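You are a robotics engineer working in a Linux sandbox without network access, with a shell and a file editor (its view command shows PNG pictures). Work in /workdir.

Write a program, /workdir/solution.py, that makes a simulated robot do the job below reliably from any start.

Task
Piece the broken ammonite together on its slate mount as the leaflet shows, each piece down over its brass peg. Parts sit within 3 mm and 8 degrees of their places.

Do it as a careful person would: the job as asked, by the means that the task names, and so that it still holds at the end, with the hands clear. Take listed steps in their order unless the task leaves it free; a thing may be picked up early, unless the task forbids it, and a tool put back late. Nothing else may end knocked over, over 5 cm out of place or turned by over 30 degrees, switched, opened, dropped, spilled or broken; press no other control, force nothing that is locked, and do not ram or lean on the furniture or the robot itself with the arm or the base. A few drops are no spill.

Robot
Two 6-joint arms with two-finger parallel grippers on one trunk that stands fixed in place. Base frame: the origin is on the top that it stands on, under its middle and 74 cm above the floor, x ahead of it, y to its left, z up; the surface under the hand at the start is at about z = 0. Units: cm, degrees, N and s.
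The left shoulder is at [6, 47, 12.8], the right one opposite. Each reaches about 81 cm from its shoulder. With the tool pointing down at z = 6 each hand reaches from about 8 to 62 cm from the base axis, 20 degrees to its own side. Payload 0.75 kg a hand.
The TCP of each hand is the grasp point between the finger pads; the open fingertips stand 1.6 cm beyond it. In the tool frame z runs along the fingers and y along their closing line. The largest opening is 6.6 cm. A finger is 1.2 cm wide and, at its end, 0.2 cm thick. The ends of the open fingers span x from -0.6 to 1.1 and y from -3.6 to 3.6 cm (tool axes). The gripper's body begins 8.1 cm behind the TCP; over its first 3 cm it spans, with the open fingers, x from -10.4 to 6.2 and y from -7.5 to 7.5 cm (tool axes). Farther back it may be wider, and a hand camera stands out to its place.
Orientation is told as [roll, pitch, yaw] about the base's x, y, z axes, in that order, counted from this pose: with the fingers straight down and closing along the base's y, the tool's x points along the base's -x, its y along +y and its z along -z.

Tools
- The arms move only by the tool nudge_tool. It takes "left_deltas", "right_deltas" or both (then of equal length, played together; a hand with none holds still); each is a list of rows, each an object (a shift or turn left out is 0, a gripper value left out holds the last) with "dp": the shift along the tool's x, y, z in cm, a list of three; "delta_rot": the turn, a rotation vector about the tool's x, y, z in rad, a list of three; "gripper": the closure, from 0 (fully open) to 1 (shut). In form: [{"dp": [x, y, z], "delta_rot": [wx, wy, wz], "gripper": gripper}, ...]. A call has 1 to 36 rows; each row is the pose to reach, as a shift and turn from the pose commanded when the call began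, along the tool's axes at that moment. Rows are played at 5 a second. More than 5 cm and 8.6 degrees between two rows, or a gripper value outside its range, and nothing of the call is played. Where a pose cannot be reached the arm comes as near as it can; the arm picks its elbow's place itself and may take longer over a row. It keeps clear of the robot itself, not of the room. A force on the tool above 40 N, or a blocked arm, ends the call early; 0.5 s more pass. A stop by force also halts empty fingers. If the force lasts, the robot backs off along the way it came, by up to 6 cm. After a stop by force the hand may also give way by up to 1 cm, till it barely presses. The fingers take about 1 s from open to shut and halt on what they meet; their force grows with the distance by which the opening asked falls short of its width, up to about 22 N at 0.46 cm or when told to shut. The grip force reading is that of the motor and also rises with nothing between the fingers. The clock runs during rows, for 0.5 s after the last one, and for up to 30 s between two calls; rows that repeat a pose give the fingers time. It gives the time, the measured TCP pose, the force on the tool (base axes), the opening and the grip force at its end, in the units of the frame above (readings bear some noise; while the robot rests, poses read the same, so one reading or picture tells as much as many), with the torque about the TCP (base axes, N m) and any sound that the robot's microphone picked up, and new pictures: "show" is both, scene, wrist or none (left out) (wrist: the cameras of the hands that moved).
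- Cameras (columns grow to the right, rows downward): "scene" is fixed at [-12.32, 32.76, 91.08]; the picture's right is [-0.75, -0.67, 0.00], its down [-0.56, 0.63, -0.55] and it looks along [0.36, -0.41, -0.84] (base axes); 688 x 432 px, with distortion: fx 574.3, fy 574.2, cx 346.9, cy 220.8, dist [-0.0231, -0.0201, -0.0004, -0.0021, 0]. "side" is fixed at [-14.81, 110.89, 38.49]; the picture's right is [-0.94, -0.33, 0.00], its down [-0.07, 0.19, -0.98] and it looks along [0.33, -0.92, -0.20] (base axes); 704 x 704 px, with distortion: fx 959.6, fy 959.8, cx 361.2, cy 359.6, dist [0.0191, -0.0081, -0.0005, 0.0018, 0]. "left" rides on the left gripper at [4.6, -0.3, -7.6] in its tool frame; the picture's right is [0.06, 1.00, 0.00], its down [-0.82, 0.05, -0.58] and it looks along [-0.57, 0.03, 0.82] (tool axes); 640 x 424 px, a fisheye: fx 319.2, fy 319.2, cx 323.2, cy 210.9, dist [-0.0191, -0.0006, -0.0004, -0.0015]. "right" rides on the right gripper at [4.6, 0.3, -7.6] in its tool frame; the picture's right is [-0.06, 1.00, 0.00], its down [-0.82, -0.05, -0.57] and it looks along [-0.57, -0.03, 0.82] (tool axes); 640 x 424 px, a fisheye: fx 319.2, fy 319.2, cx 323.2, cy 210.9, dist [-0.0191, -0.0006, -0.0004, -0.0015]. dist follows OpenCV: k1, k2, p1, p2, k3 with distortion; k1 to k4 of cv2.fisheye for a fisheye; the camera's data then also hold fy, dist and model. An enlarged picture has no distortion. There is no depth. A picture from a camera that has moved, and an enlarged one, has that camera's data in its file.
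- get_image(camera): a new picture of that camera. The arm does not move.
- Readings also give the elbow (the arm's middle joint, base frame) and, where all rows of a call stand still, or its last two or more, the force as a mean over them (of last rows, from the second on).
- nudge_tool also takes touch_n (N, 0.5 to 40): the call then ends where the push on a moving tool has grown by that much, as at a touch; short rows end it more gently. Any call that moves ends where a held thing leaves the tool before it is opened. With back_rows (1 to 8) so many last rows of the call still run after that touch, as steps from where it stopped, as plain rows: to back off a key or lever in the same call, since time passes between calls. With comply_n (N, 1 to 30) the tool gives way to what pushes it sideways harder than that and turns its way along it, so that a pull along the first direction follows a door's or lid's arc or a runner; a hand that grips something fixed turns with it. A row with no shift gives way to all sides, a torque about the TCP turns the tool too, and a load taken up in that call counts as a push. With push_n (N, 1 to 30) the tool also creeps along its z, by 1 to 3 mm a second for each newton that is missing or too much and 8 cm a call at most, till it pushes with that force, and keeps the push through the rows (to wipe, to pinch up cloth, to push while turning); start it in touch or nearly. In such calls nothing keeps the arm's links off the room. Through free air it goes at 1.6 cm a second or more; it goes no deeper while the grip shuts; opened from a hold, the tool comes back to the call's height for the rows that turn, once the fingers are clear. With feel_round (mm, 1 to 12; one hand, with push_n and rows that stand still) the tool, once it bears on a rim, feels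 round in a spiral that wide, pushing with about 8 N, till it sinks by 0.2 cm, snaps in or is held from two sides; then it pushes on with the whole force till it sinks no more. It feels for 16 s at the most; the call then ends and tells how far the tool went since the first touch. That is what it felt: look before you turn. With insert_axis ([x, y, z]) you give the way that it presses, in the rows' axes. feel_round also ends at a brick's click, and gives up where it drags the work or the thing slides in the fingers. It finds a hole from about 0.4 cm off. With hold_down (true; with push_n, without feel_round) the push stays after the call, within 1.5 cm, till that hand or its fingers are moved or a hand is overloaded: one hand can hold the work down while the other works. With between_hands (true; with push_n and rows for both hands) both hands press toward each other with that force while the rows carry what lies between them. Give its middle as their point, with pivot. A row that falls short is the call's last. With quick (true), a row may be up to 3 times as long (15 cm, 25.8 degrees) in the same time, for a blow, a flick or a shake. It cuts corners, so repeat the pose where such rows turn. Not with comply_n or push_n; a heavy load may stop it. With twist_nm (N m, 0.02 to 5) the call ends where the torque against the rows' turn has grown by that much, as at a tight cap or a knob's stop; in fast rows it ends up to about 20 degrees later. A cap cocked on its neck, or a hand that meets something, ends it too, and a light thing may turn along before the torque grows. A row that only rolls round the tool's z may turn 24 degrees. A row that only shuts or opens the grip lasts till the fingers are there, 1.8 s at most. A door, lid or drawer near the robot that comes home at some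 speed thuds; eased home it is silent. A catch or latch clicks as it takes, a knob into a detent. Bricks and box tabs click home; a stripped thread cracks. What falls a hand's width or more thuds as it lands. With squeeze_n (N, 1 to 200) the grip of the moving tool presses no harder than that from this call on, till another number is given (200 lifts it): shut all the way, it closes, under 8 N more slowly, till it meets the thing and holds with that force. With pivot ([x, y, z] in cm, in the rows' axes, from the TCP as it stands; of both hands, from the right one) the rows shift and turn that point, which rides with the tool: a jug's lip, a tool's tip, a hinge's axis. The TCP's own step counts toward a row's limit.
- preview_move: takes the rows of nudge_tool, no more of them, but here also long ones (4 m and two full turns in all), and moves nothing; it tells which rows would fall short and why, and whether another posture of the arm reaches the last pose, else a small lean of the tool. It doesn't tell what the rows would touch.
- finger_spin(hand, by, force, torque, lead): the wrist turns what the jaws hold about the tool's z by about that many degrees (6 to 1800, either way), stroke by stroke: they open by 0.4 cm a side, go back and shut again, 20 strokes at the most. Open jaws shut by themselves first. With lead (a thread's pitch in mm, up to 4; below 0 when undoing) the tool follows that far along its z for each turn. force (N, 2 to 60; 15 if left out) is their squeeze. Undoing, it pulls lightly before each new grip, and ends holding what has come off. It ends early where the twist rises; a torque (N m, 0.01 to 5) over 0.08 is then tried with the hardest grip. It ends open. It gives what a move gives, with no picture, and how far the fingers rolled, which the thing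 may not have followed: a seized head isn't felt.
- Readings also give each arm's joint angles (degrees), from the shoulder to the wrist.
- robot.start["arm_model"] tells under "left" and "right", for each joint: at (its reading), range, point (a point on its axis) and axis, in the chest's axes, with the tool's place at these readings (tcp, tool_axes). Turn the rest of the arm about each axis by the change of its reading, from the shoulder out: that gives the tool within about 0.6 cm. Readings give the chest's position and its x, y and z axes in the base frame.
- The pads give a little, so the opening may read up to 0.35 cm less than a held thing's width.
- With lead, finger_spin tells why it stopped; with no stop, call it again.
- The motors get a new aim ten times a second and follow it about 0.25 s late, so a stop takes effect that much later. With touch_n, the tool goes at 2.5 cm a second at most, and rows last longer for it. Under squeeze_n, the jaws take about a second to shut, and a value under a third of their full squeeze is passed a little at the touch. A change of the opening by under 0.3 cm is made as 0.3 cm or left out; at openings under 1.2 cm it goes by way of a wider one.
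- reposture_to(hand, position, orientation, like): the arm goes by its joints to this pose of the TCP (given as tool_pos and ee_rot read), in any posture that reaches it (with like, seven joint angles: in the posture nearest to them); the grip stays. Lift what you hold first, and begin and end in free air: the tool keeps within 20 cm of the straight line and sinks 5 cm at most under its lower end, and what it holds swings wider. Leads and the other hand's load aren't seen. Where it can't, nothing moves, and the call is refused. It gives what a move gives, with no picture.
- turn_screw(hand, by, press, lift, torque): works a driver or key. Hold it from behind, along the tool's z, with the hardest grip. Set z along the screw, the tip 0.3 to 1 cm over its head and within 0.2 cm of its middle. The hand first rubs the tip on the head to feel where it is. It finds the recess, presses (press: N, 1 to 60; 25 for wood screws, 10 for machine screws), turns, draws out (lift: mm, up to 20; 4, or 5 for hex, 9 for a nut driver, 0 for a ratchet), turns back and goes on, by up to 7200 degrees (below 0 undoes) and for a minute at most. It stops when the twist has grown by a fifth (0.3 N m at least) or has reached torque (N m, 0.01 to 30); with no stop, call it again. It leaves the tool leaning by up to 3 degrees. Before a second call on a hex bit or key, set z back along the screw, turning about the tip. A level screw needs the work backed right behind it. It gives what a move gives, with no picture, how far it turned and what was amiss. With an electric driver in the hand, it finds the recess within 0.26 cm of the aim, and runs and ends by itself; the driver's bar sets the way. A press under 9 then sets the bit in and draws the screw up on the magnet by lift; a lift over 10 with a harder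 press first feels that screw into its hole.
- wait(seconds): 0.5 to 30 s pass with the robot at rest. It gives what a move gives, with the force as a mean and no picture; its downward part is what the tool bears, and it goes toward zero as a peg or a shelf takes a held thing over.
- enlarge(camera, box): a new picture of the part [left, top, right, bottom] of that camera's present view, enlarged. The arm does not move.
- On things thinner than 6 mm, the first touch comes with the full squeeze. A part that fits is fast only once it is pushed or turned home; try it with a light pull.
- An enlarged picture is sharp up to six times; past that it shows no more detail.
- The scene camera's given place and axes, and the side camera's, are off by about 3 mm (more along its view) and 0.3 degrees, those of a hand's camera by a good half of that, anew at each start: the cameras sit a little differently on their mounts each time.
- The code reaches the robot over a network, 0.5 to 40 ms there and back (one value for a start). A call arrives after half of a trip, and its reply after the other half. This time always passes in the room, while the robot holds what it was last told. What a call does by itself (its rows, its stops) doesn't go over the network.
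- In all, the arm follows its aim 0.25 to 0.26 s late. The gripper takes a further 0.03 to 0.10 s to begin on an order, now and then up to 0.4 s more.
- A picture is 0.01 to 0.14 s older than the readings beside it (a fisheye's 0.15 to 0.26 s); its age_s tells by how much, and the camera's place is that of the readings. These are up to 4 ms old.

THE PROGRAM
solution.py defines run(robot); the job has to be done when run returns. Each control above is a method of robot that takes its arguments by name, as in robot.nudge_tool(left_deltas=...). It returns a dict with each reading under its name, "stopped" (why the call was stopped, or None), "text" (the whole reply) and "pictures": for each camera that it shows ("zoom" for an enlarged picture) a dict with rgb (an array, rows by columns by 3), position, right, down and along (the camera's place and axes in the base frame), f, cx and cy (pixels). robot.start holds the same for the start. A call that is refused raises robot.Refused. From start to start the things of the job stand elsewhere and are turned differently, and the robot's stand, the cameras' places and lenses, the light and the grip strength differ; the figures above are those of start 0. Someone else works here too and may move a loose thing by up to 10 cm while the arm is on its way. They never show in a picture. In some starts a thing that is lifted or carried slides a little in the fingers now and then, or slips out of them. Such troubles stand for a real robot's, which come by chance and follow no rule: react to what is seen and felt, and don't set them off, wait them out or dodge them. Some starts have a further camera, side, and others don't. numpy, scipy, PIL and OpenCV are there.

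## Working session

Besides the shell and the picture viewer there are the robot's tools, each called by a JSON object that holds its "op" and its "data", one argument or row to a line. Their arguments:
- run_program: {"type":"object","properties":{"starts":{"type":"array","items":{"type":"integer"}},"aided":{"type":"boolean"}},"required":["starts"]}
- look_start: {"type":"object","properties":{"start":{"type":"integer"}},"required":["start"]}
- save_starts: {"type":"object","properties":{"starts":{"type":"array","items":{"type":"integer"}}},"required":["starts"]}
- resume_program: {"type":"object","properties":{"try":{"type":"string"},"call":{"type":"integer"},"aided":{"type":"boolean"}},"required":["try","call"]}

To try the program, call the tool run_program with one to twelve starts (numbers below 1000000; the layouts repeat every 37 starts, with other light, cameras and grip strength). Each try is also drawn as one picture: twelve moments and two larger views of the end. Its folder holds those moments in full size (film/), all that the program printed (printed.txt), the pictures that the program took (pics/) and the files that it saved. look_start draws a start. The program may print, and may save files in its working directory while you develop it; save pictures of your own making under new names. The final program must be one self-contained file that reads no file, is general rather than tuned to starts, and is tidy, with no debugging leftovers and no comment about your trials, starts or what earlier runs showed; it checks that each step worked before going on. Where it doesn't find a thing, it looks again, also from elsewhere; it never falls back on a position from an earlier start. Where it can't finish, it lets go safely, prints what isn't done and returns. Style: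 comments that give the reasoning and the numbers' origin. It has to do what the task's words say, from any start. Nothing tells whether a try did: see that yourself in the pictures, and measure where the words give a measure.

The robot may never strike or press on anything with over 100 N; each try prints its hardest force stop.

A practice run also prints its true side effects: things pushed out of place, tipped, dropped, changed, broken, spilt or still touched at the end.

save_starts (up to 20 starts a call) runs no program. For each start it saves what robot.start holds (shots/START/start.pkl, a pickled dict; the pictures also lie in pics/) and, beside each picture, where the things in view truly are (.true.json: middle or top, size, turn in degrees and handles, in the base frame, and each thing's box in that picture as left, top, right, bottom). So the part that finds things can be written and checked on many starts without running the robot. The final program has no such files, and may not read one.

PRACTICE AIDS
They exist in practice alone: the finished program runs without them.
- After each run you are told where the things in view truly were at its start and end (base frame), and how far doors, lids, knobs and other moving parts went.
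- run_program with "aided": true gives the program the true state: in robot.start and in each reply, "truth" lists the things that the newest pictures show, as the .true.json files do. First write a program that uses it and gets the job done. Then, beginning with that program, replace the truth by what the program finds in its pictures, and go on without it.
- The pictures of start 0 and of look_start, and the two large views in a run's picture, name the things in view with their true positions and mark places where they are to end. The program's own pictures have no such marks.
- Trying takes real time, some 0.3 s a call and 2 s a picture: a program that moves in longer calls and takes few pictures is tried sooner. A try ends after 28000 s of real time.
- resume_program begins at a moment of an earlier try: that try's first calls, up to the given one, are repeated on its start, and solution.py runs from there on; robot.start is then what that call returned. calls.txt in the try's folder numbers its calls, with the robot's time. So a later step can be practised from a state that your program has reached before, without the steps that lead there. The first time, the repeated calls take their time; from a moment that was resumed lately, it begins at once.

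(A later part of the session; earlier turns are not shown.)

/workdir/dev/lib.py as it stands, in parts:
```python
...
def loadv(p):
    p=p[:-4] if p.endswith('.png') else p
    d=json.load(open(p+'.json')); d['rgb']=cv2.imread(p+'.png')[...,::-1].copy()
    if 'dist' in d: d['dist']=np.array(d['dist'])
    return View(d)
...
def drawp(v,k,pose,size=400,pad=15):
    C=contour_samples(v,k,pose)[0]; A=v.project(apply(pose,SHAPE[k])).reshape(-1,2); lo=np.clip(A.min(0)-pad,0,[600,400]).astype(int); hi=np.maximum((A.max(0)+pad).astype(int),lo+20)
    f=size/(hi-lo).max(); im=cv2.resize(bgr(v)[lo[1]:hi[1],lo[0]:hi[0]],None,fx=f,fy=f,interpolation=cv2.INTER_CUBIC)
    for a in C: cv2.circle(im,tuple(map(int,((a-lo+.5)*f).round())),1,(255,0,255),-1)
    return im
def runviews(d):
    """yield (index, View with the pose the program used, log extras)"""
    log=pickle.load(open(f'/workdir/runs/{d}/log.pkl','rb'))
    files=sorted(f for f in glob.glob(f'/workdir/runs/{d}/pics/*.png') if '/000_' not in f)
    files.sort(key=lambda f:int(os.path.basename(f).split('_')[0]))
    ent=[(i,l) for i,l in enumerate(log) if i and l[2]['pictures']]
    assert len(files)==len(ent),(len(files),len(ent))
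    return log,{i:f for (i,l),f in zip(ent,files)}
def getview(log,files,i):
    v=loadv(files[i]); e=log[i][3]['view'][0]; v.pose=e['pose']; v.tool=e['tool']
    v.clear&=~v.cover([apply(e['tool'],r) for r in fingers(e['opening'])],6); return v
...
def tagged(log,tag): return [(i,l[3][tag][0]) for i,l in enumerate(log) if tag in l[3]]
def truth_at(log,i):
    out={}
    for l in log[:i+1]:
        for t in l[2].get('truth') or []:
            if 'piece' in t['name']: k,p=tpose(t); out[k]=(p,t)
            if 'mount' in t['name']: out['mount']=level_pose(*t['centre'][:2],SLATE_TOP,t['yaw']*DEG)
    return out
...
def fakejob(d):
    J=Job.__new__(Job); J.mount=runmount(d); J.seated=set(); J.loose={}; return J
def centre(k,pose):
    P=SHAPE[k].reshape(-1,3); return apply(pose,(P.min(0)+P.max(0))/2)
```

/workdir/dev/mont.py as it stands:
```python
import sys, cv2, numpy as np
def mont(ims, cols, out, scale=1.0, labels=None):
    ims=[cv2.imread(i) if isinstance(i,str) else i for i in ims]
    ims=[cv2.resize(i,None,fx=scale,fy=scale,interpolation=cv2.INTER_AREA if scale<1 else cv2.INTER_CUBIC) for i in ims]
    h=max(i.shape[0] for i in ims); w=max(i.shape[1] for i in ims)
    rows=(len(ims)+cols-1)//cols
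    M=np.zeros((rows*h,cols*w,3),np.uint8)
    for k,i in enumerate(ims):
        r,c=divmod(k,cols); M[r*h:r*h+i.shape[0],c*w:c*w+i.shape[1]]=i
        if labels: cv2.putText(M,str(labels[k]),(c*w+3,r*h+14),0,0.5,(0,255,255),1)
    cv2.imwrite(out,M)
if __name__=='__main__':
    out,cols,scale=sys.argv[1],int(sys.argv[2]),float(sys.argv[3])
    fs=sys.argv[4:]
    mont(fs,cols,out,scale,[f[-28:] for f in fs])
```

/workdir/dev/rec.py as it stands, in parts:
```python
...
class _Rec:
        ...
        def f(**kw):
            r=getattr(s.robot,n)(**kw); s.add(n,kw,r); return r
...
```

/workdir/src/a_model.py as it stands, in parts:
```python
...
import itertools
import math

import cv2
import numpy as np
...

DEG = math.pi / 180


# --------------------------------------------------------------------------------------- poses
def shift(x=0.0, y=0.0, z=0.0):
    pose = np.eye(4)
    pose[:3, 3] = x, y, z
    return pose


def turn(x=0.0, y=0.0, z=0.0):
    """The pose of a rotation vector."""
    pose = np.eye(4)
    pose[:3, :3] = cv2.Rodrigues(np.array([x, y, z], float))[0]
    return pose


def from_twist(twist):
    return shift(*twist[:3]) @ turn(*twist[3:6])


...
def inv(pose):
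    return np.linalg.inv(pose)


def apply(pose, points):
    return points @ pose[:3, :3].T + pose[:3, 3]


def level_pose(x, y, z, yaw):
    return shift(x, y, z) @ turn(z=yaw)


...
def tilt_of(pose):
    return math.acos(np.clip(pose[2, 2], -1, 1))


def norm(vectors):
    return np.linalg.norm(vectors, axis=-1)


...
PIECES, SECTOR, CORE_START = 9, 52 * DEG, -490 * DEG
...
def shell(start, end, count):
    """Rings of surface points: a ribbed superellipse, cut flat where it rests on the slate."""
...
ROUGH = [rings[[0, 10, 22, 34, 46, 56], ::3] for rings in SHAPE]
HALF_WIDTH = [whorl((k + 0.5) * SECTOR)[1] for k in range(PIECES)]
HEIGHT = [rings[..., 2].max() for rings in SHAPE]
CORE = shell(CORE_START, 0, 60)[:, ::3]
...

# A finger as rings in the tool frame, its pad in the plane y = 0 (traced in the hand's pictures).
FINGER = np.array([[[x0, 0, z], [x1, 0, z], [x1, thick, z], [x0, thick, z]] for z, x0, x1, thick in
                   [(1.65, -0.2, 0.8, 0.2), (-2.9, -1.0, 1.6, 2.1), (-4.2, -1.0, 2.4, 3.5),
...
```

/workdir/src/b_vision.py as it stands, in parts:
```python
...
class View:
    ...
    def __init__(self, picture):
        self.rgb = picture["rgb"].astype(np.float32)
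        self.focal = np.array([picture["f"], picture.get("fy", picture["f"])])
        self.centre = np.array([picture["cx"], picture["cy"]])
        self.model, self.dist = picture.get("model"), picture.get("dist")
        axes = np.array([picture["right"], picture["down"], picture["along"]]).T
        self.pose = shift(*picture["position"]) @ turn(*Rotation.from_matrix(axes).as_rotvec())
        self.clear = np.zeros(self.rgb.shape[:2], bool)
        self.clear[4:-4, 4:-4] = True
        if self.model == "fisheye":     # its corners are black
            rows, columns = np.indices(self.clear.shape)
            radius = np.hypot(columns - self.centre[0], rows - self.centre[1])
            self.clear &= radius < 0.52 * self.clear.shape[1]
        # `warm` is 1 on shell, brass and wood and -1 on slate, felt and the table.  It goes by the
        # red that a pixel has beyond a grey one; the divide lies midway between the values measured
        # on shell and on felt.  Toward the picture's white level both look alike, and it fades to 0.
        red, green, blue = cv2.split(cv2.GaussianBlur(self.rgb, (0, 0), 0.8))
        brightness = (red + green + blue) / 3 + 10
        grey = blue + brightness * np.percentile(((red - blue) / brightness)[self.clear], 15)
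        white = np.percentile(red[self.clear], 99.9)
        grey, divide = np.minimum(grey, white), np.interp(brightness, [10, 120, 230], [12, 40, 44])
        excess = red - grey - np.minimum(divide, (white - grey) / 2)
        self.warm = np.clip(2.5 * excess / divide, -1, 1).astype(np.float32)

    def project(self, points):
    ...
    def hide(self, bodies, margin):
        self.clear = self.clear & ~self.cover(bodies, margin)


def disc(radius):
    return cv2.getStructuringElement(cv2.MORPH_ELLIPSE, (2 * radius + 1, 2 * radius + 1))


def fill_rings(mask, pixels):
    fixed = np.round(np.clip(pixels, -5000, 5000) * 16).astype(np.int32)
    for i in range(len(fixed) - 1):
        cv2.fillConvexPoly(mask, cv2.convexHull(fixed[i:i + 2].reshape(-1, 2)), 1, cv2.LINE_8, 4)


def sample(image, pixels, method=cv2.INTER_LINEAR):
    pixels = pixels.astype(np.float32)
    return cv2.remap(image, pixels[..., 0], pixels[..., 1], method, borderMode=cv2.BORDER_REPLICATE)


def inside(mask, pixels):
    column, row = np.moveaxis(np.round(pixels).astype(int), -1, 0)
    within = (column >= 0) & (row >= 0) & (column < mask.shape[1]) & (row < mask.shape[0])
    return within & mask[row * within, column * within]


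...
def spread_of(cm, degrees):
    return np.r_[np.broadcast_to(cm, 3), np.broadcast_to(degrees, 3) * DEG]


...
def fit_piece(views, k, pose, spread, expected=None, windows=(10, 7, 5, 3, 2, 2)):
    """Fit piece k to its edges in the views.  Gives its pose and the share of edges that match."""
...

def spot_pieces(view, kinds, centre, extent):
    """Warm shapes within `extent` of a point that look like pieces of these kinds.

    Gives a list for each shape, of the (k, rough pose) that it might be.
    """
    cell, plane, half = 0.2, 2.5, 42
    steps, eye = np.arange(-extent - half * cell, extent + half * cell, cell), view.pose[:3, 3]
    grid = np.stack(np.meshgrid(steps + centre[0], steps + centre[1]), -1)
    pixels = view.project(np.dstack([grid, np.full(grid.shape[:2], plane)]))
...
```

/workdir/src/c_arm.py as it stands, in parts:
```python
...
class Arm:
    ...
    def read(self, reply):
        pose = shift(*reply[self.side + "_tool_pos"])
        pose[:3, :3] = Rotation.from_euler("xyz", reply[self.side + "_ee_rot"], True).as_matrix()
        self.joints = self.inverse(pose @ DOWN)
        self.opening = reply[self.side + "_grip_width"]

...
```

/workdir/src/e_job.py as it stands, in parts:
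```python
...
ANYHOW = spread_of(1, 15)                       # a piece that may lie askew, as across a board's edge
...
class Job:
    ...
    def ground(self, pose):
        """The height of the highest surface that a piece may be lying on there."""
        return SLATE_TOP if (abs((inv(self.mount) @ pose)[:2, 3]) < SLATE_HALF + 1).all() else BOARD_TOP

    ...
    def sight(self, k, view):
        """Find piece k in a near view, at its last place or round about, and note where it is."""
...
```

View /workdir/dev/v/a.png

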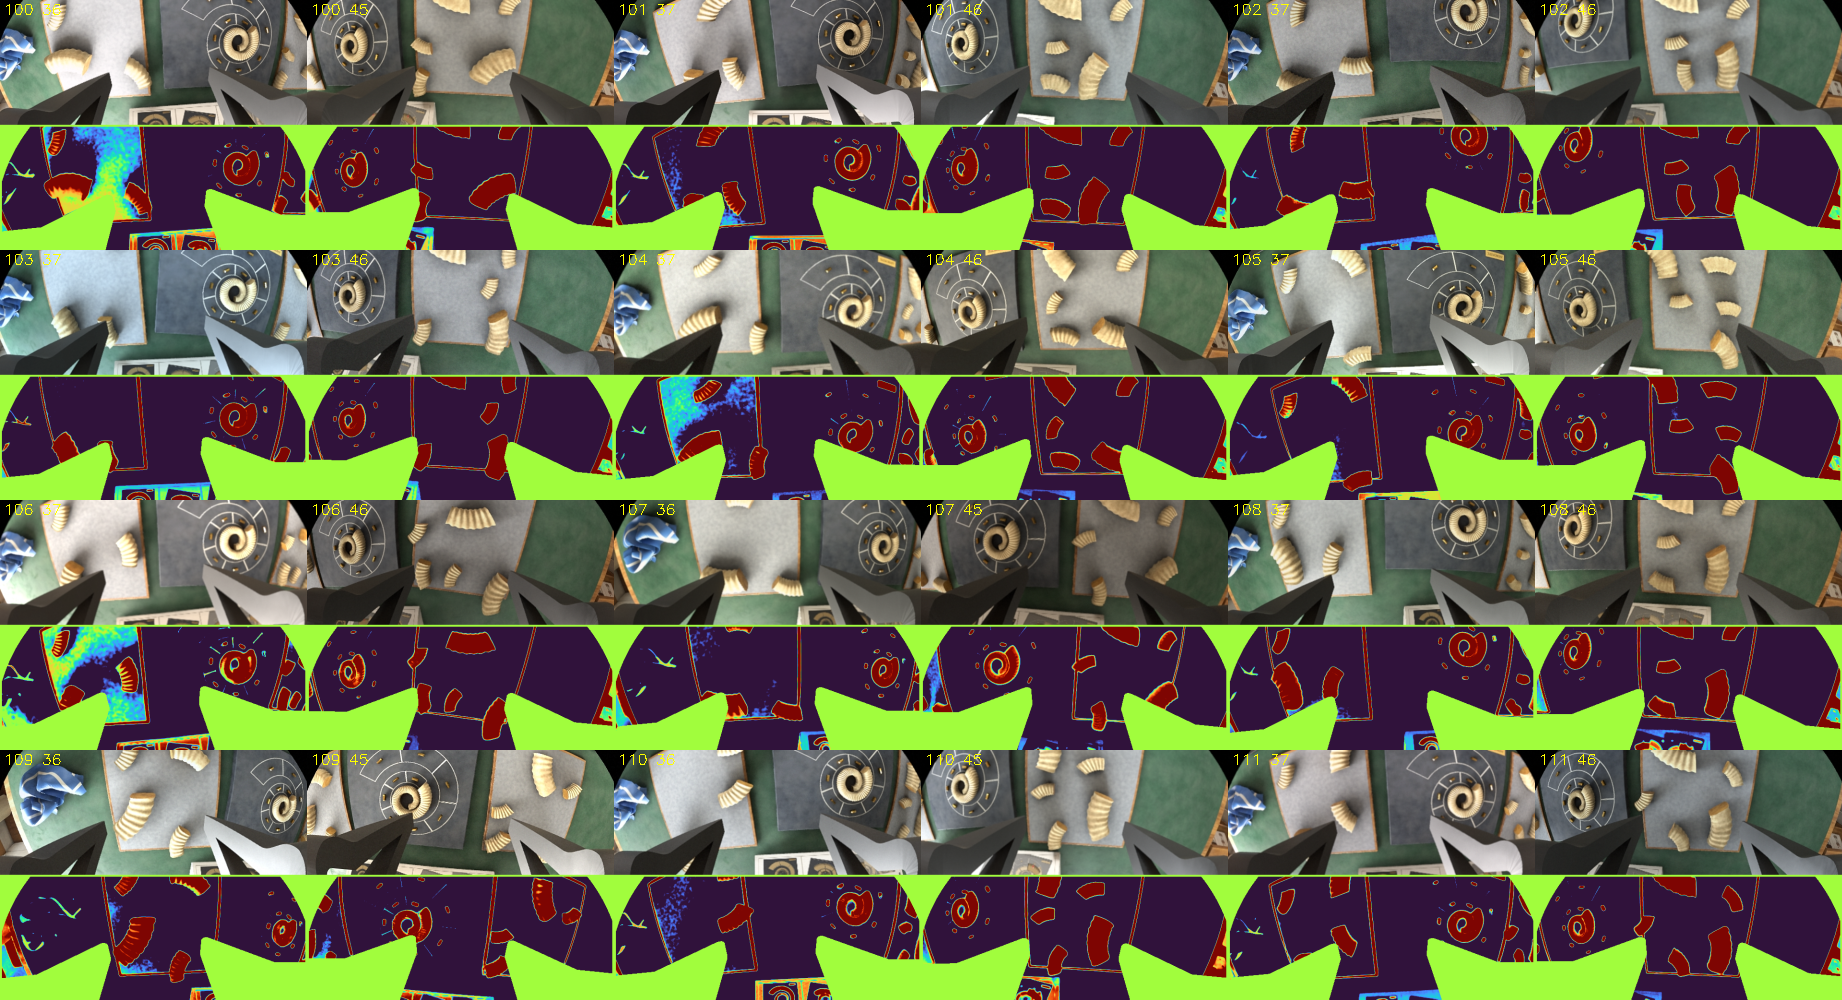

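```bash
cd /workdir
python - <<'E'
p='src/b_vision.py'; s=open(p).read()
a=s.index("def spot_pieces")
s=s[:a]+'''def spot_pieces(view, kinds, attitudes, centre, extent):
    """Rough (k, pose) guesses for the warm shapes within `extent` of a point.

    The view is laid out on a level plane, and matched with the shadows that pieces of these kinds
    and attitudes would throw on it from the camera.
    """
    cell, plane, half = 0.2, 2.7, 42
    steps, eye = np.arange(-extent - half * cell, extent + half * cell, cell), view.pose[:3, 3]
    grid = np.stack(np.meshgrid(steps + centre[0], steps + centre[1]), -1)
    pixels = view.project(np.dstack([grid, np.full(grid.shape[:2], plane)]))
    clear = inside(view.clear, pixels)
    warm = cv2.morphologyEx(sample(view.warm, pixels) * clear, cv2.MORPH_CLOSE, disc(1))
    # Burnt-out ribs are filled in; the boards' wooden rims, narrower than any piece, are wiped out.
    warm = np.where(warm > -0.5, cv2.morphologyEx(warm, cv2.MORPH_CLOSE, disc(3)), warm)
    warm = cv2.morphologyEx(warm, cv2.MORPH_OPEN, disc(3)) * clear
    shapes = (warm[half:-half, half:-half] > 0.5).astype(np.uint8)
    guesses = []
    for left, top, width, height, area in cv2.connectedComponentsWithStats(shapes)[2][1:]:
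        if not 2.5 < area * cell ** 2 < 200:
            continue
        patch = warm[top:top + height + 2 * half, left:left + width + 2 * half]
        places = grid[top + half:top + half + height, left + half:left + half + width].reshape(-1, 2)
        middle = places.mean(0)
        trials = [(k, level_pose(*middle, plane, yaw * DEG) @ attitude @ inv(MIDDLE[k]))
                  for k in kinds for attitude in attitudes for yaw in range(0, 360, 12)]
        scores = []
        for k, pose in trials:
            rays = apply(pose, ROUGH[k]) - eye
            shadow = eye[:2] + rays[..., :2] * (plane - eye[2]) / rays[..., 2:]
            body = np.zeros((2 * half + 1, 2 * half + 1), np.uint8)
            fill_rings(body, (shadow - middle) / cell + half)
            rim = cv2.dilate(body, disc(2)) - body
            pattern = (body / max(body.sum(), 1) - rim / max(rim.sum(), 1)).astype(np.float32)
            scores.append(cv2.matchTemplate(patch, pattern / 2, cv2.TM_CCORR).ravel())
        scores = np.array(scores)
        while scores.max() > SPOT:
            distance = norm(places - places[scores.max(0).argmax()])
            near, best = np.where(distance < 1.5, scores, 0), []
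            for i in np.argsort(-near.max(1)):
                k, pose = trials[i]
                if near[i].max() < near.max() - 0.12 or len(best) == NBEST:
                    break
                if all(k != j or angle_between(pose, other) > 35 * DEG for j, other in best):
                    best.append((k, shift(*places[near[i].argmax()] - middle) @ pose))
            guesses += best
            scores[:, distance < 2.2] = 0
    return guesses
SPOT, NBEST = 0.5, 16
'''
open(p,'w').write(s)
p='src/a_model.py'; s=open(p).read()
s=s.replace('''def norm(vectors):''','''def angle_between(one, other):
    return math.acos(np.clip((np.sum(one[:3, :3] * other[:3, :3]) - 1) / 2, -1, 1))


def norm(vectors):''')
s=s.replace('''HEIGHT = [rings''','''MIDDLE = [shift(z=0.85 * half) for half in HALF_WIDTH]
HEIGHT = [rings''')
open(p,'w').write(s)
E
cd dev && cat > t16.py <<'E'
import lib
from lib import *
from multiprocessing import Pool
cv2.setNumThreads(1)
def warm(v,var):
    red, green, blue = cv2.split(cv2.GaussianBlur(v.rgb, (0, 0), 0.8))
    brightness = (red + green + blue) / 3 + 10
    grey = blue + brightness * np.percentile(((red - blue) / brightness)[v.clear0], 15)
    white = np.percentile(red[v.clear0], 99.9)
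    grey, divide = np.minimum(grey, white), np.interp(brightness, [10, 120, 230], [12, 40, 44])
    room=white-grey
    if var==0: w=2.5*(red-grey-np.minimum(divide,room/2))/divide
    if var==1: d=np.minimum(divide,room*.7); w=2.5*(red-grey-d)/np.maximum(d,20)
    if var==2: w=np.maximum(2.5*((red-grey)/divide-1), np.interp(red/white,[.92,.98],[-1,0.2])+np.interp(red/white,[.92,.98],[0,1])*(red-grey)/40)
    if var==3: d=np.minimum(divide,room*.7); w=2.5*(red-grey-d+3*(1-d/divide))/np.maximum(d,15)
    v.warm=np.clip(w,-1,1).astype(np.float32)
def one(a):
    d,var,sp,win=a; log,files=runviews(d); J=fakejob(d); out=[]
    for tag in ('survey','near'):
      for i,e in tagged(log,tag):
        v=getview(log,files,i); v.clear0=loadv(files[i]).clear; warm(v,var); T=truth_at(log,i); W=J.mount@inv(T.pop('mount'))
        v.hide([apply(J.mount,CORE)],2)
        G=spot_pieces(v,range(9),[np.eye(4)],v.pose[:2,3]+[12,0],20) if tag=='survey' else spot_pieces(v,[e['k']],[np.eye(4)],(W@T[e['k']][0])[:2,3],5)
        F=[]
        for k,pose in G:
            pose,share=fit_piece([v],k,pose,sp,windows=win)
            iv=inside(v.clear,v.project(apply(pose,ROUGH[k]))).mean(); low=apply(pose,ROUGH[k])[...,2].min()
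            F.append((share*(.5+.5*iv)-.3*max(0,-.4-low,low-J.ground(pose)-.4),k,pose))
        for k,(p,t) in T.items():
            p=W@p
            if tag=='near' and k!=e['k']: continue
            if inside(v.clear,v.project(apply(p,ROUGH[k]))).mean()<(.95 if tag=='survey' else .6) or (tag=='survey' and (abs(p[:2,3]-v.pose[:2,3]-[12,0])>18).any()): continue
            c=[f for f in F if norm(centre(f[1],f[2])[:2]-centre(k,p)[:2])<2.5]
            m,j,q=max(c,key=lambda f:f[0]) if c else (0,-1,None)
            ok=j==k and angle_between(q,p)<25*DEG
            out.append((d,tag,i,k,j,ok,m))
    return out
if __name__=='__main__':
    D=sorted(os.path.basename(x) for x in glob.glob('../runs/009*'))
    A=spread_of([1,1,.8],[5,5,15]); W0=(10,7,5,3,2,2)
    for var,sp,win in eval(sys.argv[1]):
        t=time.time()
        with Pool(2) as P: R=sum(P.map(one,[(d,var,sp,win) for d in D]),[])
        print(var,win,'n',len(R),'ok>.8',sum(r[5] and r[6]>.8 for r in R),'ok>.6',sum(r[5] and r[6]>.6 for r in R),'wrong>.55',sum((not r[5]) and r[6]>.55 for r in R),'t',round(time.time()-t))
        print('   ',[(r[0][-3:],r[2],r[3],r[4],round(float(r[6]),2)) for r in R if not(r[5] and r[6]>.6)])
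E
export OMP_NUM_THREADS=1 OPENBLAS_NUM_THREADS=1; python t16.py "[(v,A,W0) for v in (0,1,2,3)]"
```

```text
0 (10, 7, 5, 3, 2, 2) n 252 ok>.8 240 ok>.6 247 wrong>.55 3 t 79
    [('102', 41, 5, 2, 0.64), ('102', 118, 5, 5, 0.34), ('103', 35, 2, 3, 0.63), ('106', 111, 4, 4, 0.26), ('107', 34, 5, 6, 0.74)]
1 (10, 7, 5, 3, 2, 2) n 252 ok>.8 240 ok>.6 247 wrong>.55 3 t 79
    [('102', 41, 5, 1, 0.54), ('102', 118, 5, 5, 0.31), ('103', 35, 2, 1, 0.59), ('105', 39, 8, 6, 0.63), ('107', 34, 5, 6, 0.76)]
2 (10, 7, 5, 3, 2, 2) n 252 ok>.8 242 ok>.6 247 wrong>.55 3 t 81
    [('102', 41, 5, 0, 0.55), ('102', 118, 5, 5, 0.35), ('103', 35, 2, 1, 0.61), ('105', 39, 8, 2, 0.58), ('107', 34, 5, 6, 0.75)]
3 (10, 7, 5, 3, 2, 2) n 252 ok>.8 243 ok>.6 247 wrong>.55 3 t 82
    [('102', 41, 5, 3, 0.55), ('102', 118, 5, 5, 0.31), ('103', 35, 2, 1, 0.59), ('105', 39, 8, 6, 0.6), ('107', 34, 5, 6, 0.75)]
```

```bash
cd /workdir/dev && cat > t17.py <<'E'
from t16 import *
ims=[];lab=[]
for s,i,k in [('102',41,5),('102',118,5),('103',35,2),('105',39,8),('107',34,5),('106',111,4)]:
    d='009_start'+s; log,files=runviews(d); J=fakejob(d); v=getview(log,files,i); v.clear0=loadv(files[i]).clear; warm(v,3); T=truth_at(log,i); W=J.mount@inv(T.pop('mount')); p=W@T[k][0]
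    G=spot_pieces(v,[k],[np.eye(4)],p[:2,3],4)
    F=[fit_piece([v],k,g,spread_of([1,1,.8],[5,5,15]))+(g,) for _,g in G]; q,sh,g=max(F,key=lambda f:f[1]) if F else (p,0,p)
    q2,sh2=fit_piece([v],k,p,ANYHOW,windows=(14,10,10,7,7,5,5,3,2,2))
    print(s,i,k,T[k][1]['tilt'],len(G),[round(f[1],2) for f in F],round(sh2,2),angle_between(g,p)/DEG)
    ims+=[drawp(v,k,g,300,25),drawp(v,k,q,300,25)]; v.rgb=cv2.applyColorMap(((v.warm*v.clear+1)*127).astype(np.uint8),cv2.COLORMAP_TURBO)[...,::-1].astype(np.float32); ims.append(drawp(v,k,q2,300,25))
mont(ims,6,'v/a.png',1)
E
python t17.py
```

```text
102 41 5 0 2 [np.float64(0.38), np.float64(0.41)] 0.99 178.05000000000004
102 118 5 0 2 [np.float64(0.29), np.float64(0.31)] 1.0 178.05000000000004
103 35 2 0 2 [np.float64(0.62), np.float64(0.41)] 0.89 0.7299999999997866
105 39 8 0 4 [np.float64(0.54), np.float64(0.28), np.float64(0.21), np.float64(0.34)] 0.65 5.690000000000096
107 34 5 22 1 [np.float64(0.91)] 0.94 5.199999999999947
106 111 4 0 1 [np.float64(0.99)] 0.93 0.5999999999999389
```

View /workdir/dev/v/a.png

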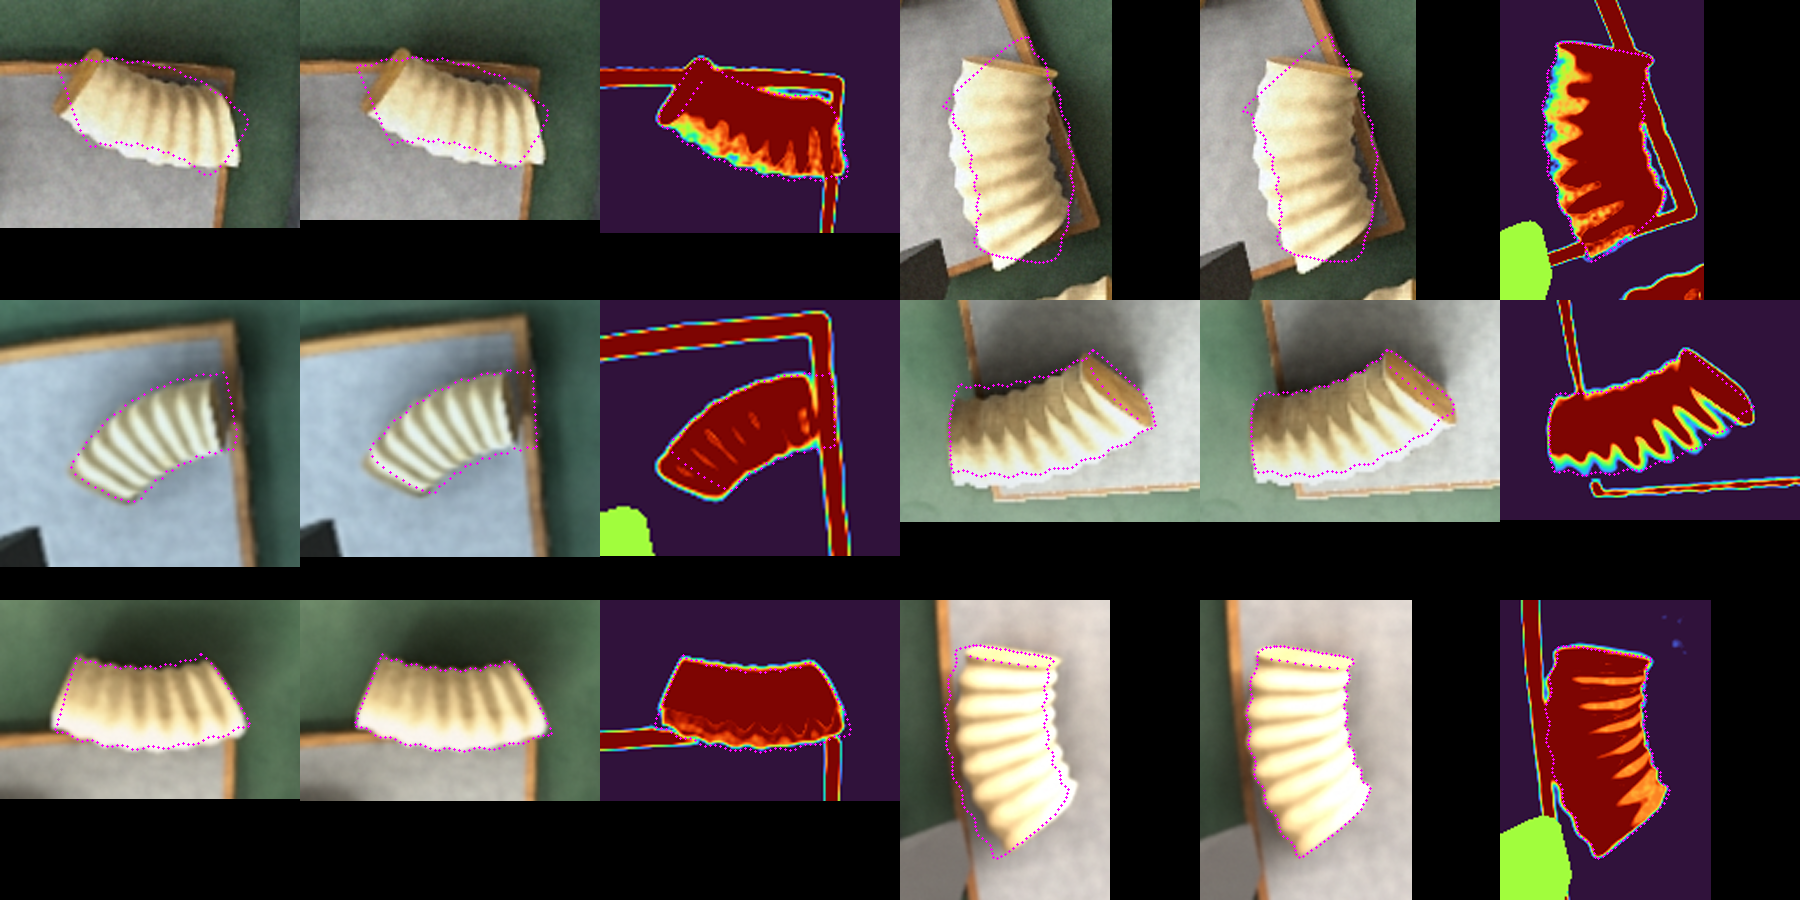

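```bash
cd /workdir && python - <<'E'
p='src/b_vision.py'; s=open(p).read()
s=s.replace('''        grey, divide = np.minimum(grey, white), np.interp(brightness, [10, 120, 230], [12, 40, 44])
        excess = red - grey - np.minimum(divide, (white - grey) / 2)
        self.warm = np.clip(2.5 * excess / divide, -1, 1).astype(np.float32)
''','''        warm = 2.5 * ((red - grey) / np.interp(brightness, [10, 120, 230], [12, 40, 44]) - 1)
        burnt = np.interp(red / np.percentile(red[self.clear], 99.9), [BURN, 0.97], [0, 1])
        warm = np.maximum(warm, burnt * (1.2 + np.maximum(red - grey, 0) / 40) - 1)
        self.warm = np.minimum(warm, 1).astype(np.float32)
''').replace('''        white = np.percentile(red[self.clear], 99.9)
''','').replace("Toward the picture's white level both look alike, and it fades to 0.","What is burnt out has lost its colour, but is more likely shell.")
s=s.replace('''    warm = cv2.morphologyEx(sample(view.warm, pixels) * clear, cv2.MORPH_CLOSE, disc(1))
''','''    warm = sample(view.warm, pixels) * clear
''')
s=s.replace("near.max() - 0.12 or","near.max() - 0.25 or")
s=s.replace("SPOT, NBEST = 0.5, 16\n",'''SPOT, NBEST, BURN = 0.5, 16, 0.9


def merit_of(views, k, pose, share):
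    """The share of matching edges, marked down by as much of the piece as is out of sight."""
    points = apply(pose, ROUGH[k])
    return share * (0.6 + 0.4 * np.mean([inside(v.clear, v.project(points)) for v in views]))


def locate(views, k, guesses):
    """The best (merit, pose) of piece k in all the views, from (view, pose) guesses."""
    def fitted(views, pose, windows=(10, 7, 5, 3, 2, 2)):
        pose, share = fit_piece(views, k, pose, spread_of(1, 15), windows=windows)
        return merit_of(views, k, pose, share), pose

    def shaken(best):
        """A fit can catch on a rib or a shadow; fresh fits from close by shake it loose."""
        for jolt in np.random.default_rng(0).normal(size=(10, 6)) * spread_of(0.15, 8):
            if best[0] < 0.9:
                pose = best[1] @ MIDDLE[k] @ from_twist(jolt) @ inv(MIDDLE[k])
                best = max(best, fitted(views, pose, (7, 5, 3, 3, 2, 2)), key=FIRST)
        return best

    found = sorted((fitted([view], pose) for view, pose in guesses), key=FIRST)[-10:]
    found = sorted((fitted(views, pose) for _, pose in found), key=FIRST)[-3:]
    return max(map(shaken, found), key=FIRST, default=(0.0, None))
''')
open(p,'w').write(s)
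p='src/a_model.py'; s=open(p).read()
s=s.replace("import math\n","import math\nimport operator\n").replace("DEG = math.pi / 180\n","DEG = math.pi / 180\nFIRST = operator.itemgetter(0)\n")
s=s.replace('''
# A finger as rings''','''# The ways a piece may lie: as it should or, after a fall, rolled over, propped up or on an end.
UPRIGHT = [np.eye(4)]
TUMBLED = [turn(y=pitch * DEG) @ turn(x=roll * DEG) for pitch in (0, -25, 25)
           for roll in range(0, 360, 30)]
TUMBLED += [turn(y=end * 90 * DEG) @ turn(z=-end * SECTOR / 2) for end in (-1, 1)]

# A finger as rings''')
open(p,'w').write(s)
E
cd dev && sed -i 's/^def warm(v,var):/def warm(v,var):\n    if var<0: return/' t16.py && cat > t18.py <<'E'
from lib import *
from multiprocessing import Pool
cv2.setNumThreads(1)
def one(d):
    log,files=runviews(d); J=fakejob(d); out=[]; D=tagged(log,'drop')
    for n in range(0,len(D)-2,3):
        t0=time.time(); k,at=D[n][1]['k'],D[n][1]['at']; V=[getview(log,files,i) for i,_ in D[n:n+3]]
        T=truth_at(log,D[n+2][0]); W=J.mount@inv(T.pop('mount')); t=T[k][1]
        for v in V: v.hide([apply(J.mount,CORE)],2)
        G=[(v,p) for v in V for _,p in spot_pieces(v,[k],UPRIGHT,at[:2,3],14)]
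        m,p=locate(V,k,G); m0=m
        if m<.85:
            G=[(v,p) for v in V for _,p in spot_pieces(v,[k],TUMBLED,at[:2,3],14)]
            m,p=max((m,p),locate(V,k,G),key=FIRST)
        e=norm(centre(k,p)-apply(W,np.array(t['centre']))); ok=e<1 and abs(tilt_of(p)/DEG-t['tilt'])<10
        print(d,D[n][0],k,'tilt',t['tilt'],round(tilt_of(p)/DEG),'err %.2f m0 %.2f m %.2f'%(e,m0,m),len(G),'t',round(time.time()-t0),'' if ok else 'WRONG',flush=True)
        out.append((d,[i for i,_ in D[n:n+3]],k,p,m,ok,apply(W,np.array(t['centre']))))
    return out
if __name__=='__main__':
    D=sorted(os.path.basename(x) for x in glob.glob('../runs/009*'))
    with Pool(2) as P: R=sum(P.map(one,D,1),[])
    pickle.dump(R,open('t18.pkl','wb'))
E
export OMP_NUM_THREADS=1 OPENBLAS_NUM_THREADS=1; python t16.py "[(-1,A,W0)]"; timeout 450 python t18.py
```

```text
-1 (10, 7, 5, 3, 2, 2) n 252 ok>.8 246 ok>.6 250 wrong>.55 2 t 92
    [('103', 35, 2, 1, 0.6), ('107', 34, 5, 6, 0.75)]
009_start101 62 3 tilt 15 15 err 0.02 m0 1.00 m 1.00 7 t 1 
009_start101 78 7 tilt 6 8 err 0.12 m0 0.94 m 0.94 14 t 1 
009_start101 94 0 tilt 0 1 err 0.15 m0 0.90 m 0.90 20 t 1 
009_start100 61 1 tilt 178 178 err 0.14 m0 0.74 m 0.99 96 t 10 
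009_start100 78 6 tilt 0 2 err 0.20 m0 0.99 m 0.99 43 t 1 
009_start100 94 7 tilt 0 2 err 0.17 m0 0.94 m 0.94 38 t 1 
009_start101 111 5 tilt 178 177 err 0.13 m0 0.65 m 0.98 208 t 13 
009_start101 127 2 tilt 35 37 err 0.11 m0 0.97 m 0.97 19 t 1 
009_start100 111 5 tilt 96 96 err 0.06 m0 0.51 m 0.98 224 t 12 
009_start102 62 3 tilt 178 176 err 0.03 m0 0.62 m 0.93 96 t 9 
009_start102 78 0 tilt 0 2 err 0.08 m0 0.92 m 0.92 22 t 1 
009_start102 95 6 tilt 0 1 err 0.18 m0 0.91 m 0.91 5 t 1 
009_start102 112 8 tilt 0 3 err 0.29 m0 0.95 m 0.95 20 t 1 
009_start103 62 3 tilt 178 178 err 0.17 m0 0.69 m 0.98 112 t 9 
009_start100 127 4 tilt 0 1 err 0.16 m0 0.85 m 0.85 240 t 18 
009_start103 79 0 tilt 97 98 err 0.11 m0 0.63 m 0.86 128 t 10 
009_start103 95 6 tilt 13 15 err 0.16 m0 0.97 m 0.97 15 t 1 
009_start104 62 1 tilt 97 100 err 0.27 m0 0.58 m 0.95 288 t 19 
009_start103 112 5 tilt 149 147 err 0.15 m0 0.60 m 0.92 224 t 15 
009_start104 78 3 tilt 15 17 err 0.21 m0 0.82 m 0.83 48 t 8 
009_start104 105 4 tilt 90 90 err 0.26 m0 0.45 m 0.89 80 t 11 
009_start103 128 4 tilt 96 95 err 0.28 m0 0.55 m 0.98 320 t 20 
009_start104 121 5 tilt 97 96 err 0.13 m0 0.55 m 0.82 128 t 9 
009_start106 72 1 tilt 31 34 err 0.24 m0 0.95 m 0.95 37 t 1 
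009_start106 88 7 tilt 7 10 err 0.11 m0 0.93 m 0.93 30 t 1 
009_start106 105 8 tilt 0 6 err 0.07 m0 0.88 m 0.88 20 t 2 
009_start105 62 1 tilt 178 178 err 0.22 m0 0.65 m 0.99 112 t 8 
009_start107 61 3 tilt 17 19 err 0.10 m0 0.92 m 0.92 11 t 1 
009_start105 79 6 tilt 0 4 err 0.15 m0 0.93 m 0.93 14 t 1 
009_start105 95 0 tilt 173 170 err 0.09 m0 0.67 m 0.98 208 t 13 
009_start107 77 6 tilt 97 100 err 0.16 m0 0.48 m 0.96 272 t 15 
009_start107 93 7 tilt 0 4 err 0.09 m0 0.87 m 0.87 41 t 3 
009_start105 114 4 tilt 174 172 err 0.28 m0 0.66 m 0.92 80 t 8 
009_start108 62 6 tilt 0 2 err 0.20 m0 0.97 m 0.97 7 t 1 
009_start107 110 4 tilt 97 100 err 0.12 m0 0.51 m 0.91 208 t 14 
009_start107 127 2 tilt 0 1 err 0.10 m0 0.97 m 0.97 24 t 1 
009_start108 79 3 tilt 105 107 err 0.08 m0 0.51 m 0.97 144 t 14 
009_start108 95 7 tilt 0 3 err 0.16 m0 0.96 m 0.96 34 t 1 
009_start108 112 2 tilt 0 1 err 0.13 m0 0.99 m 0.99 38 t 1 
009_start109 61 0 tilt 173 170 err 0.09 m0 0.72 m 0.96 80 t 7 
009_start109 78 3 tilt 0 3 err 0.15 m0 0.99 m 0.99 6 t 1 
009_start109 94 1 tilt 21 25 err 0.15 m0 0.93 m 0.93 75 t 2 
009_start109 111 5 tilt 17 18 err 0.17 m0 0.88 m 0.88 30 t 2 
009_start110 61 7 tilt 18 22 err 0.29 m0 0.98 m 0.98 29 t 1 
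009_start110 77 1 tilt 0 1 err 0.17 m0 0.87 m 0.87 57 t 3 
009_start108 128 5 tilt 135 134 err 0.13 m0 0.55 m 0.94 192 t 13 
009_start111 62 7 tilt 0 4 err 0.13 m0 0.98 m 0.98 21 t 1 
009_start111 78 6 tilt 43 42 err 0.13 m0 0.91 m 0.91 25 t 1 
009_start110 94 2 tilt 178 175 err 0.06 m0 0.66 m 0.98 160 t 13 
009_start110 110 8 tilt 0 3 err 0.19 m0 0.88 m 0.88 21 t 3 
009_start111 94 0 tilt 48 105 err 10.28 m0 0.39 m 0.63 160 t 13 WRONG
009_start111 111 2 tilt 0 3 err 0.10 m0 0.95 m 0.95 76 t 2 
009_start111 127 4 tilt 0 4 err 0.20 m0 0.91 m 0.91 15 t 2 
```

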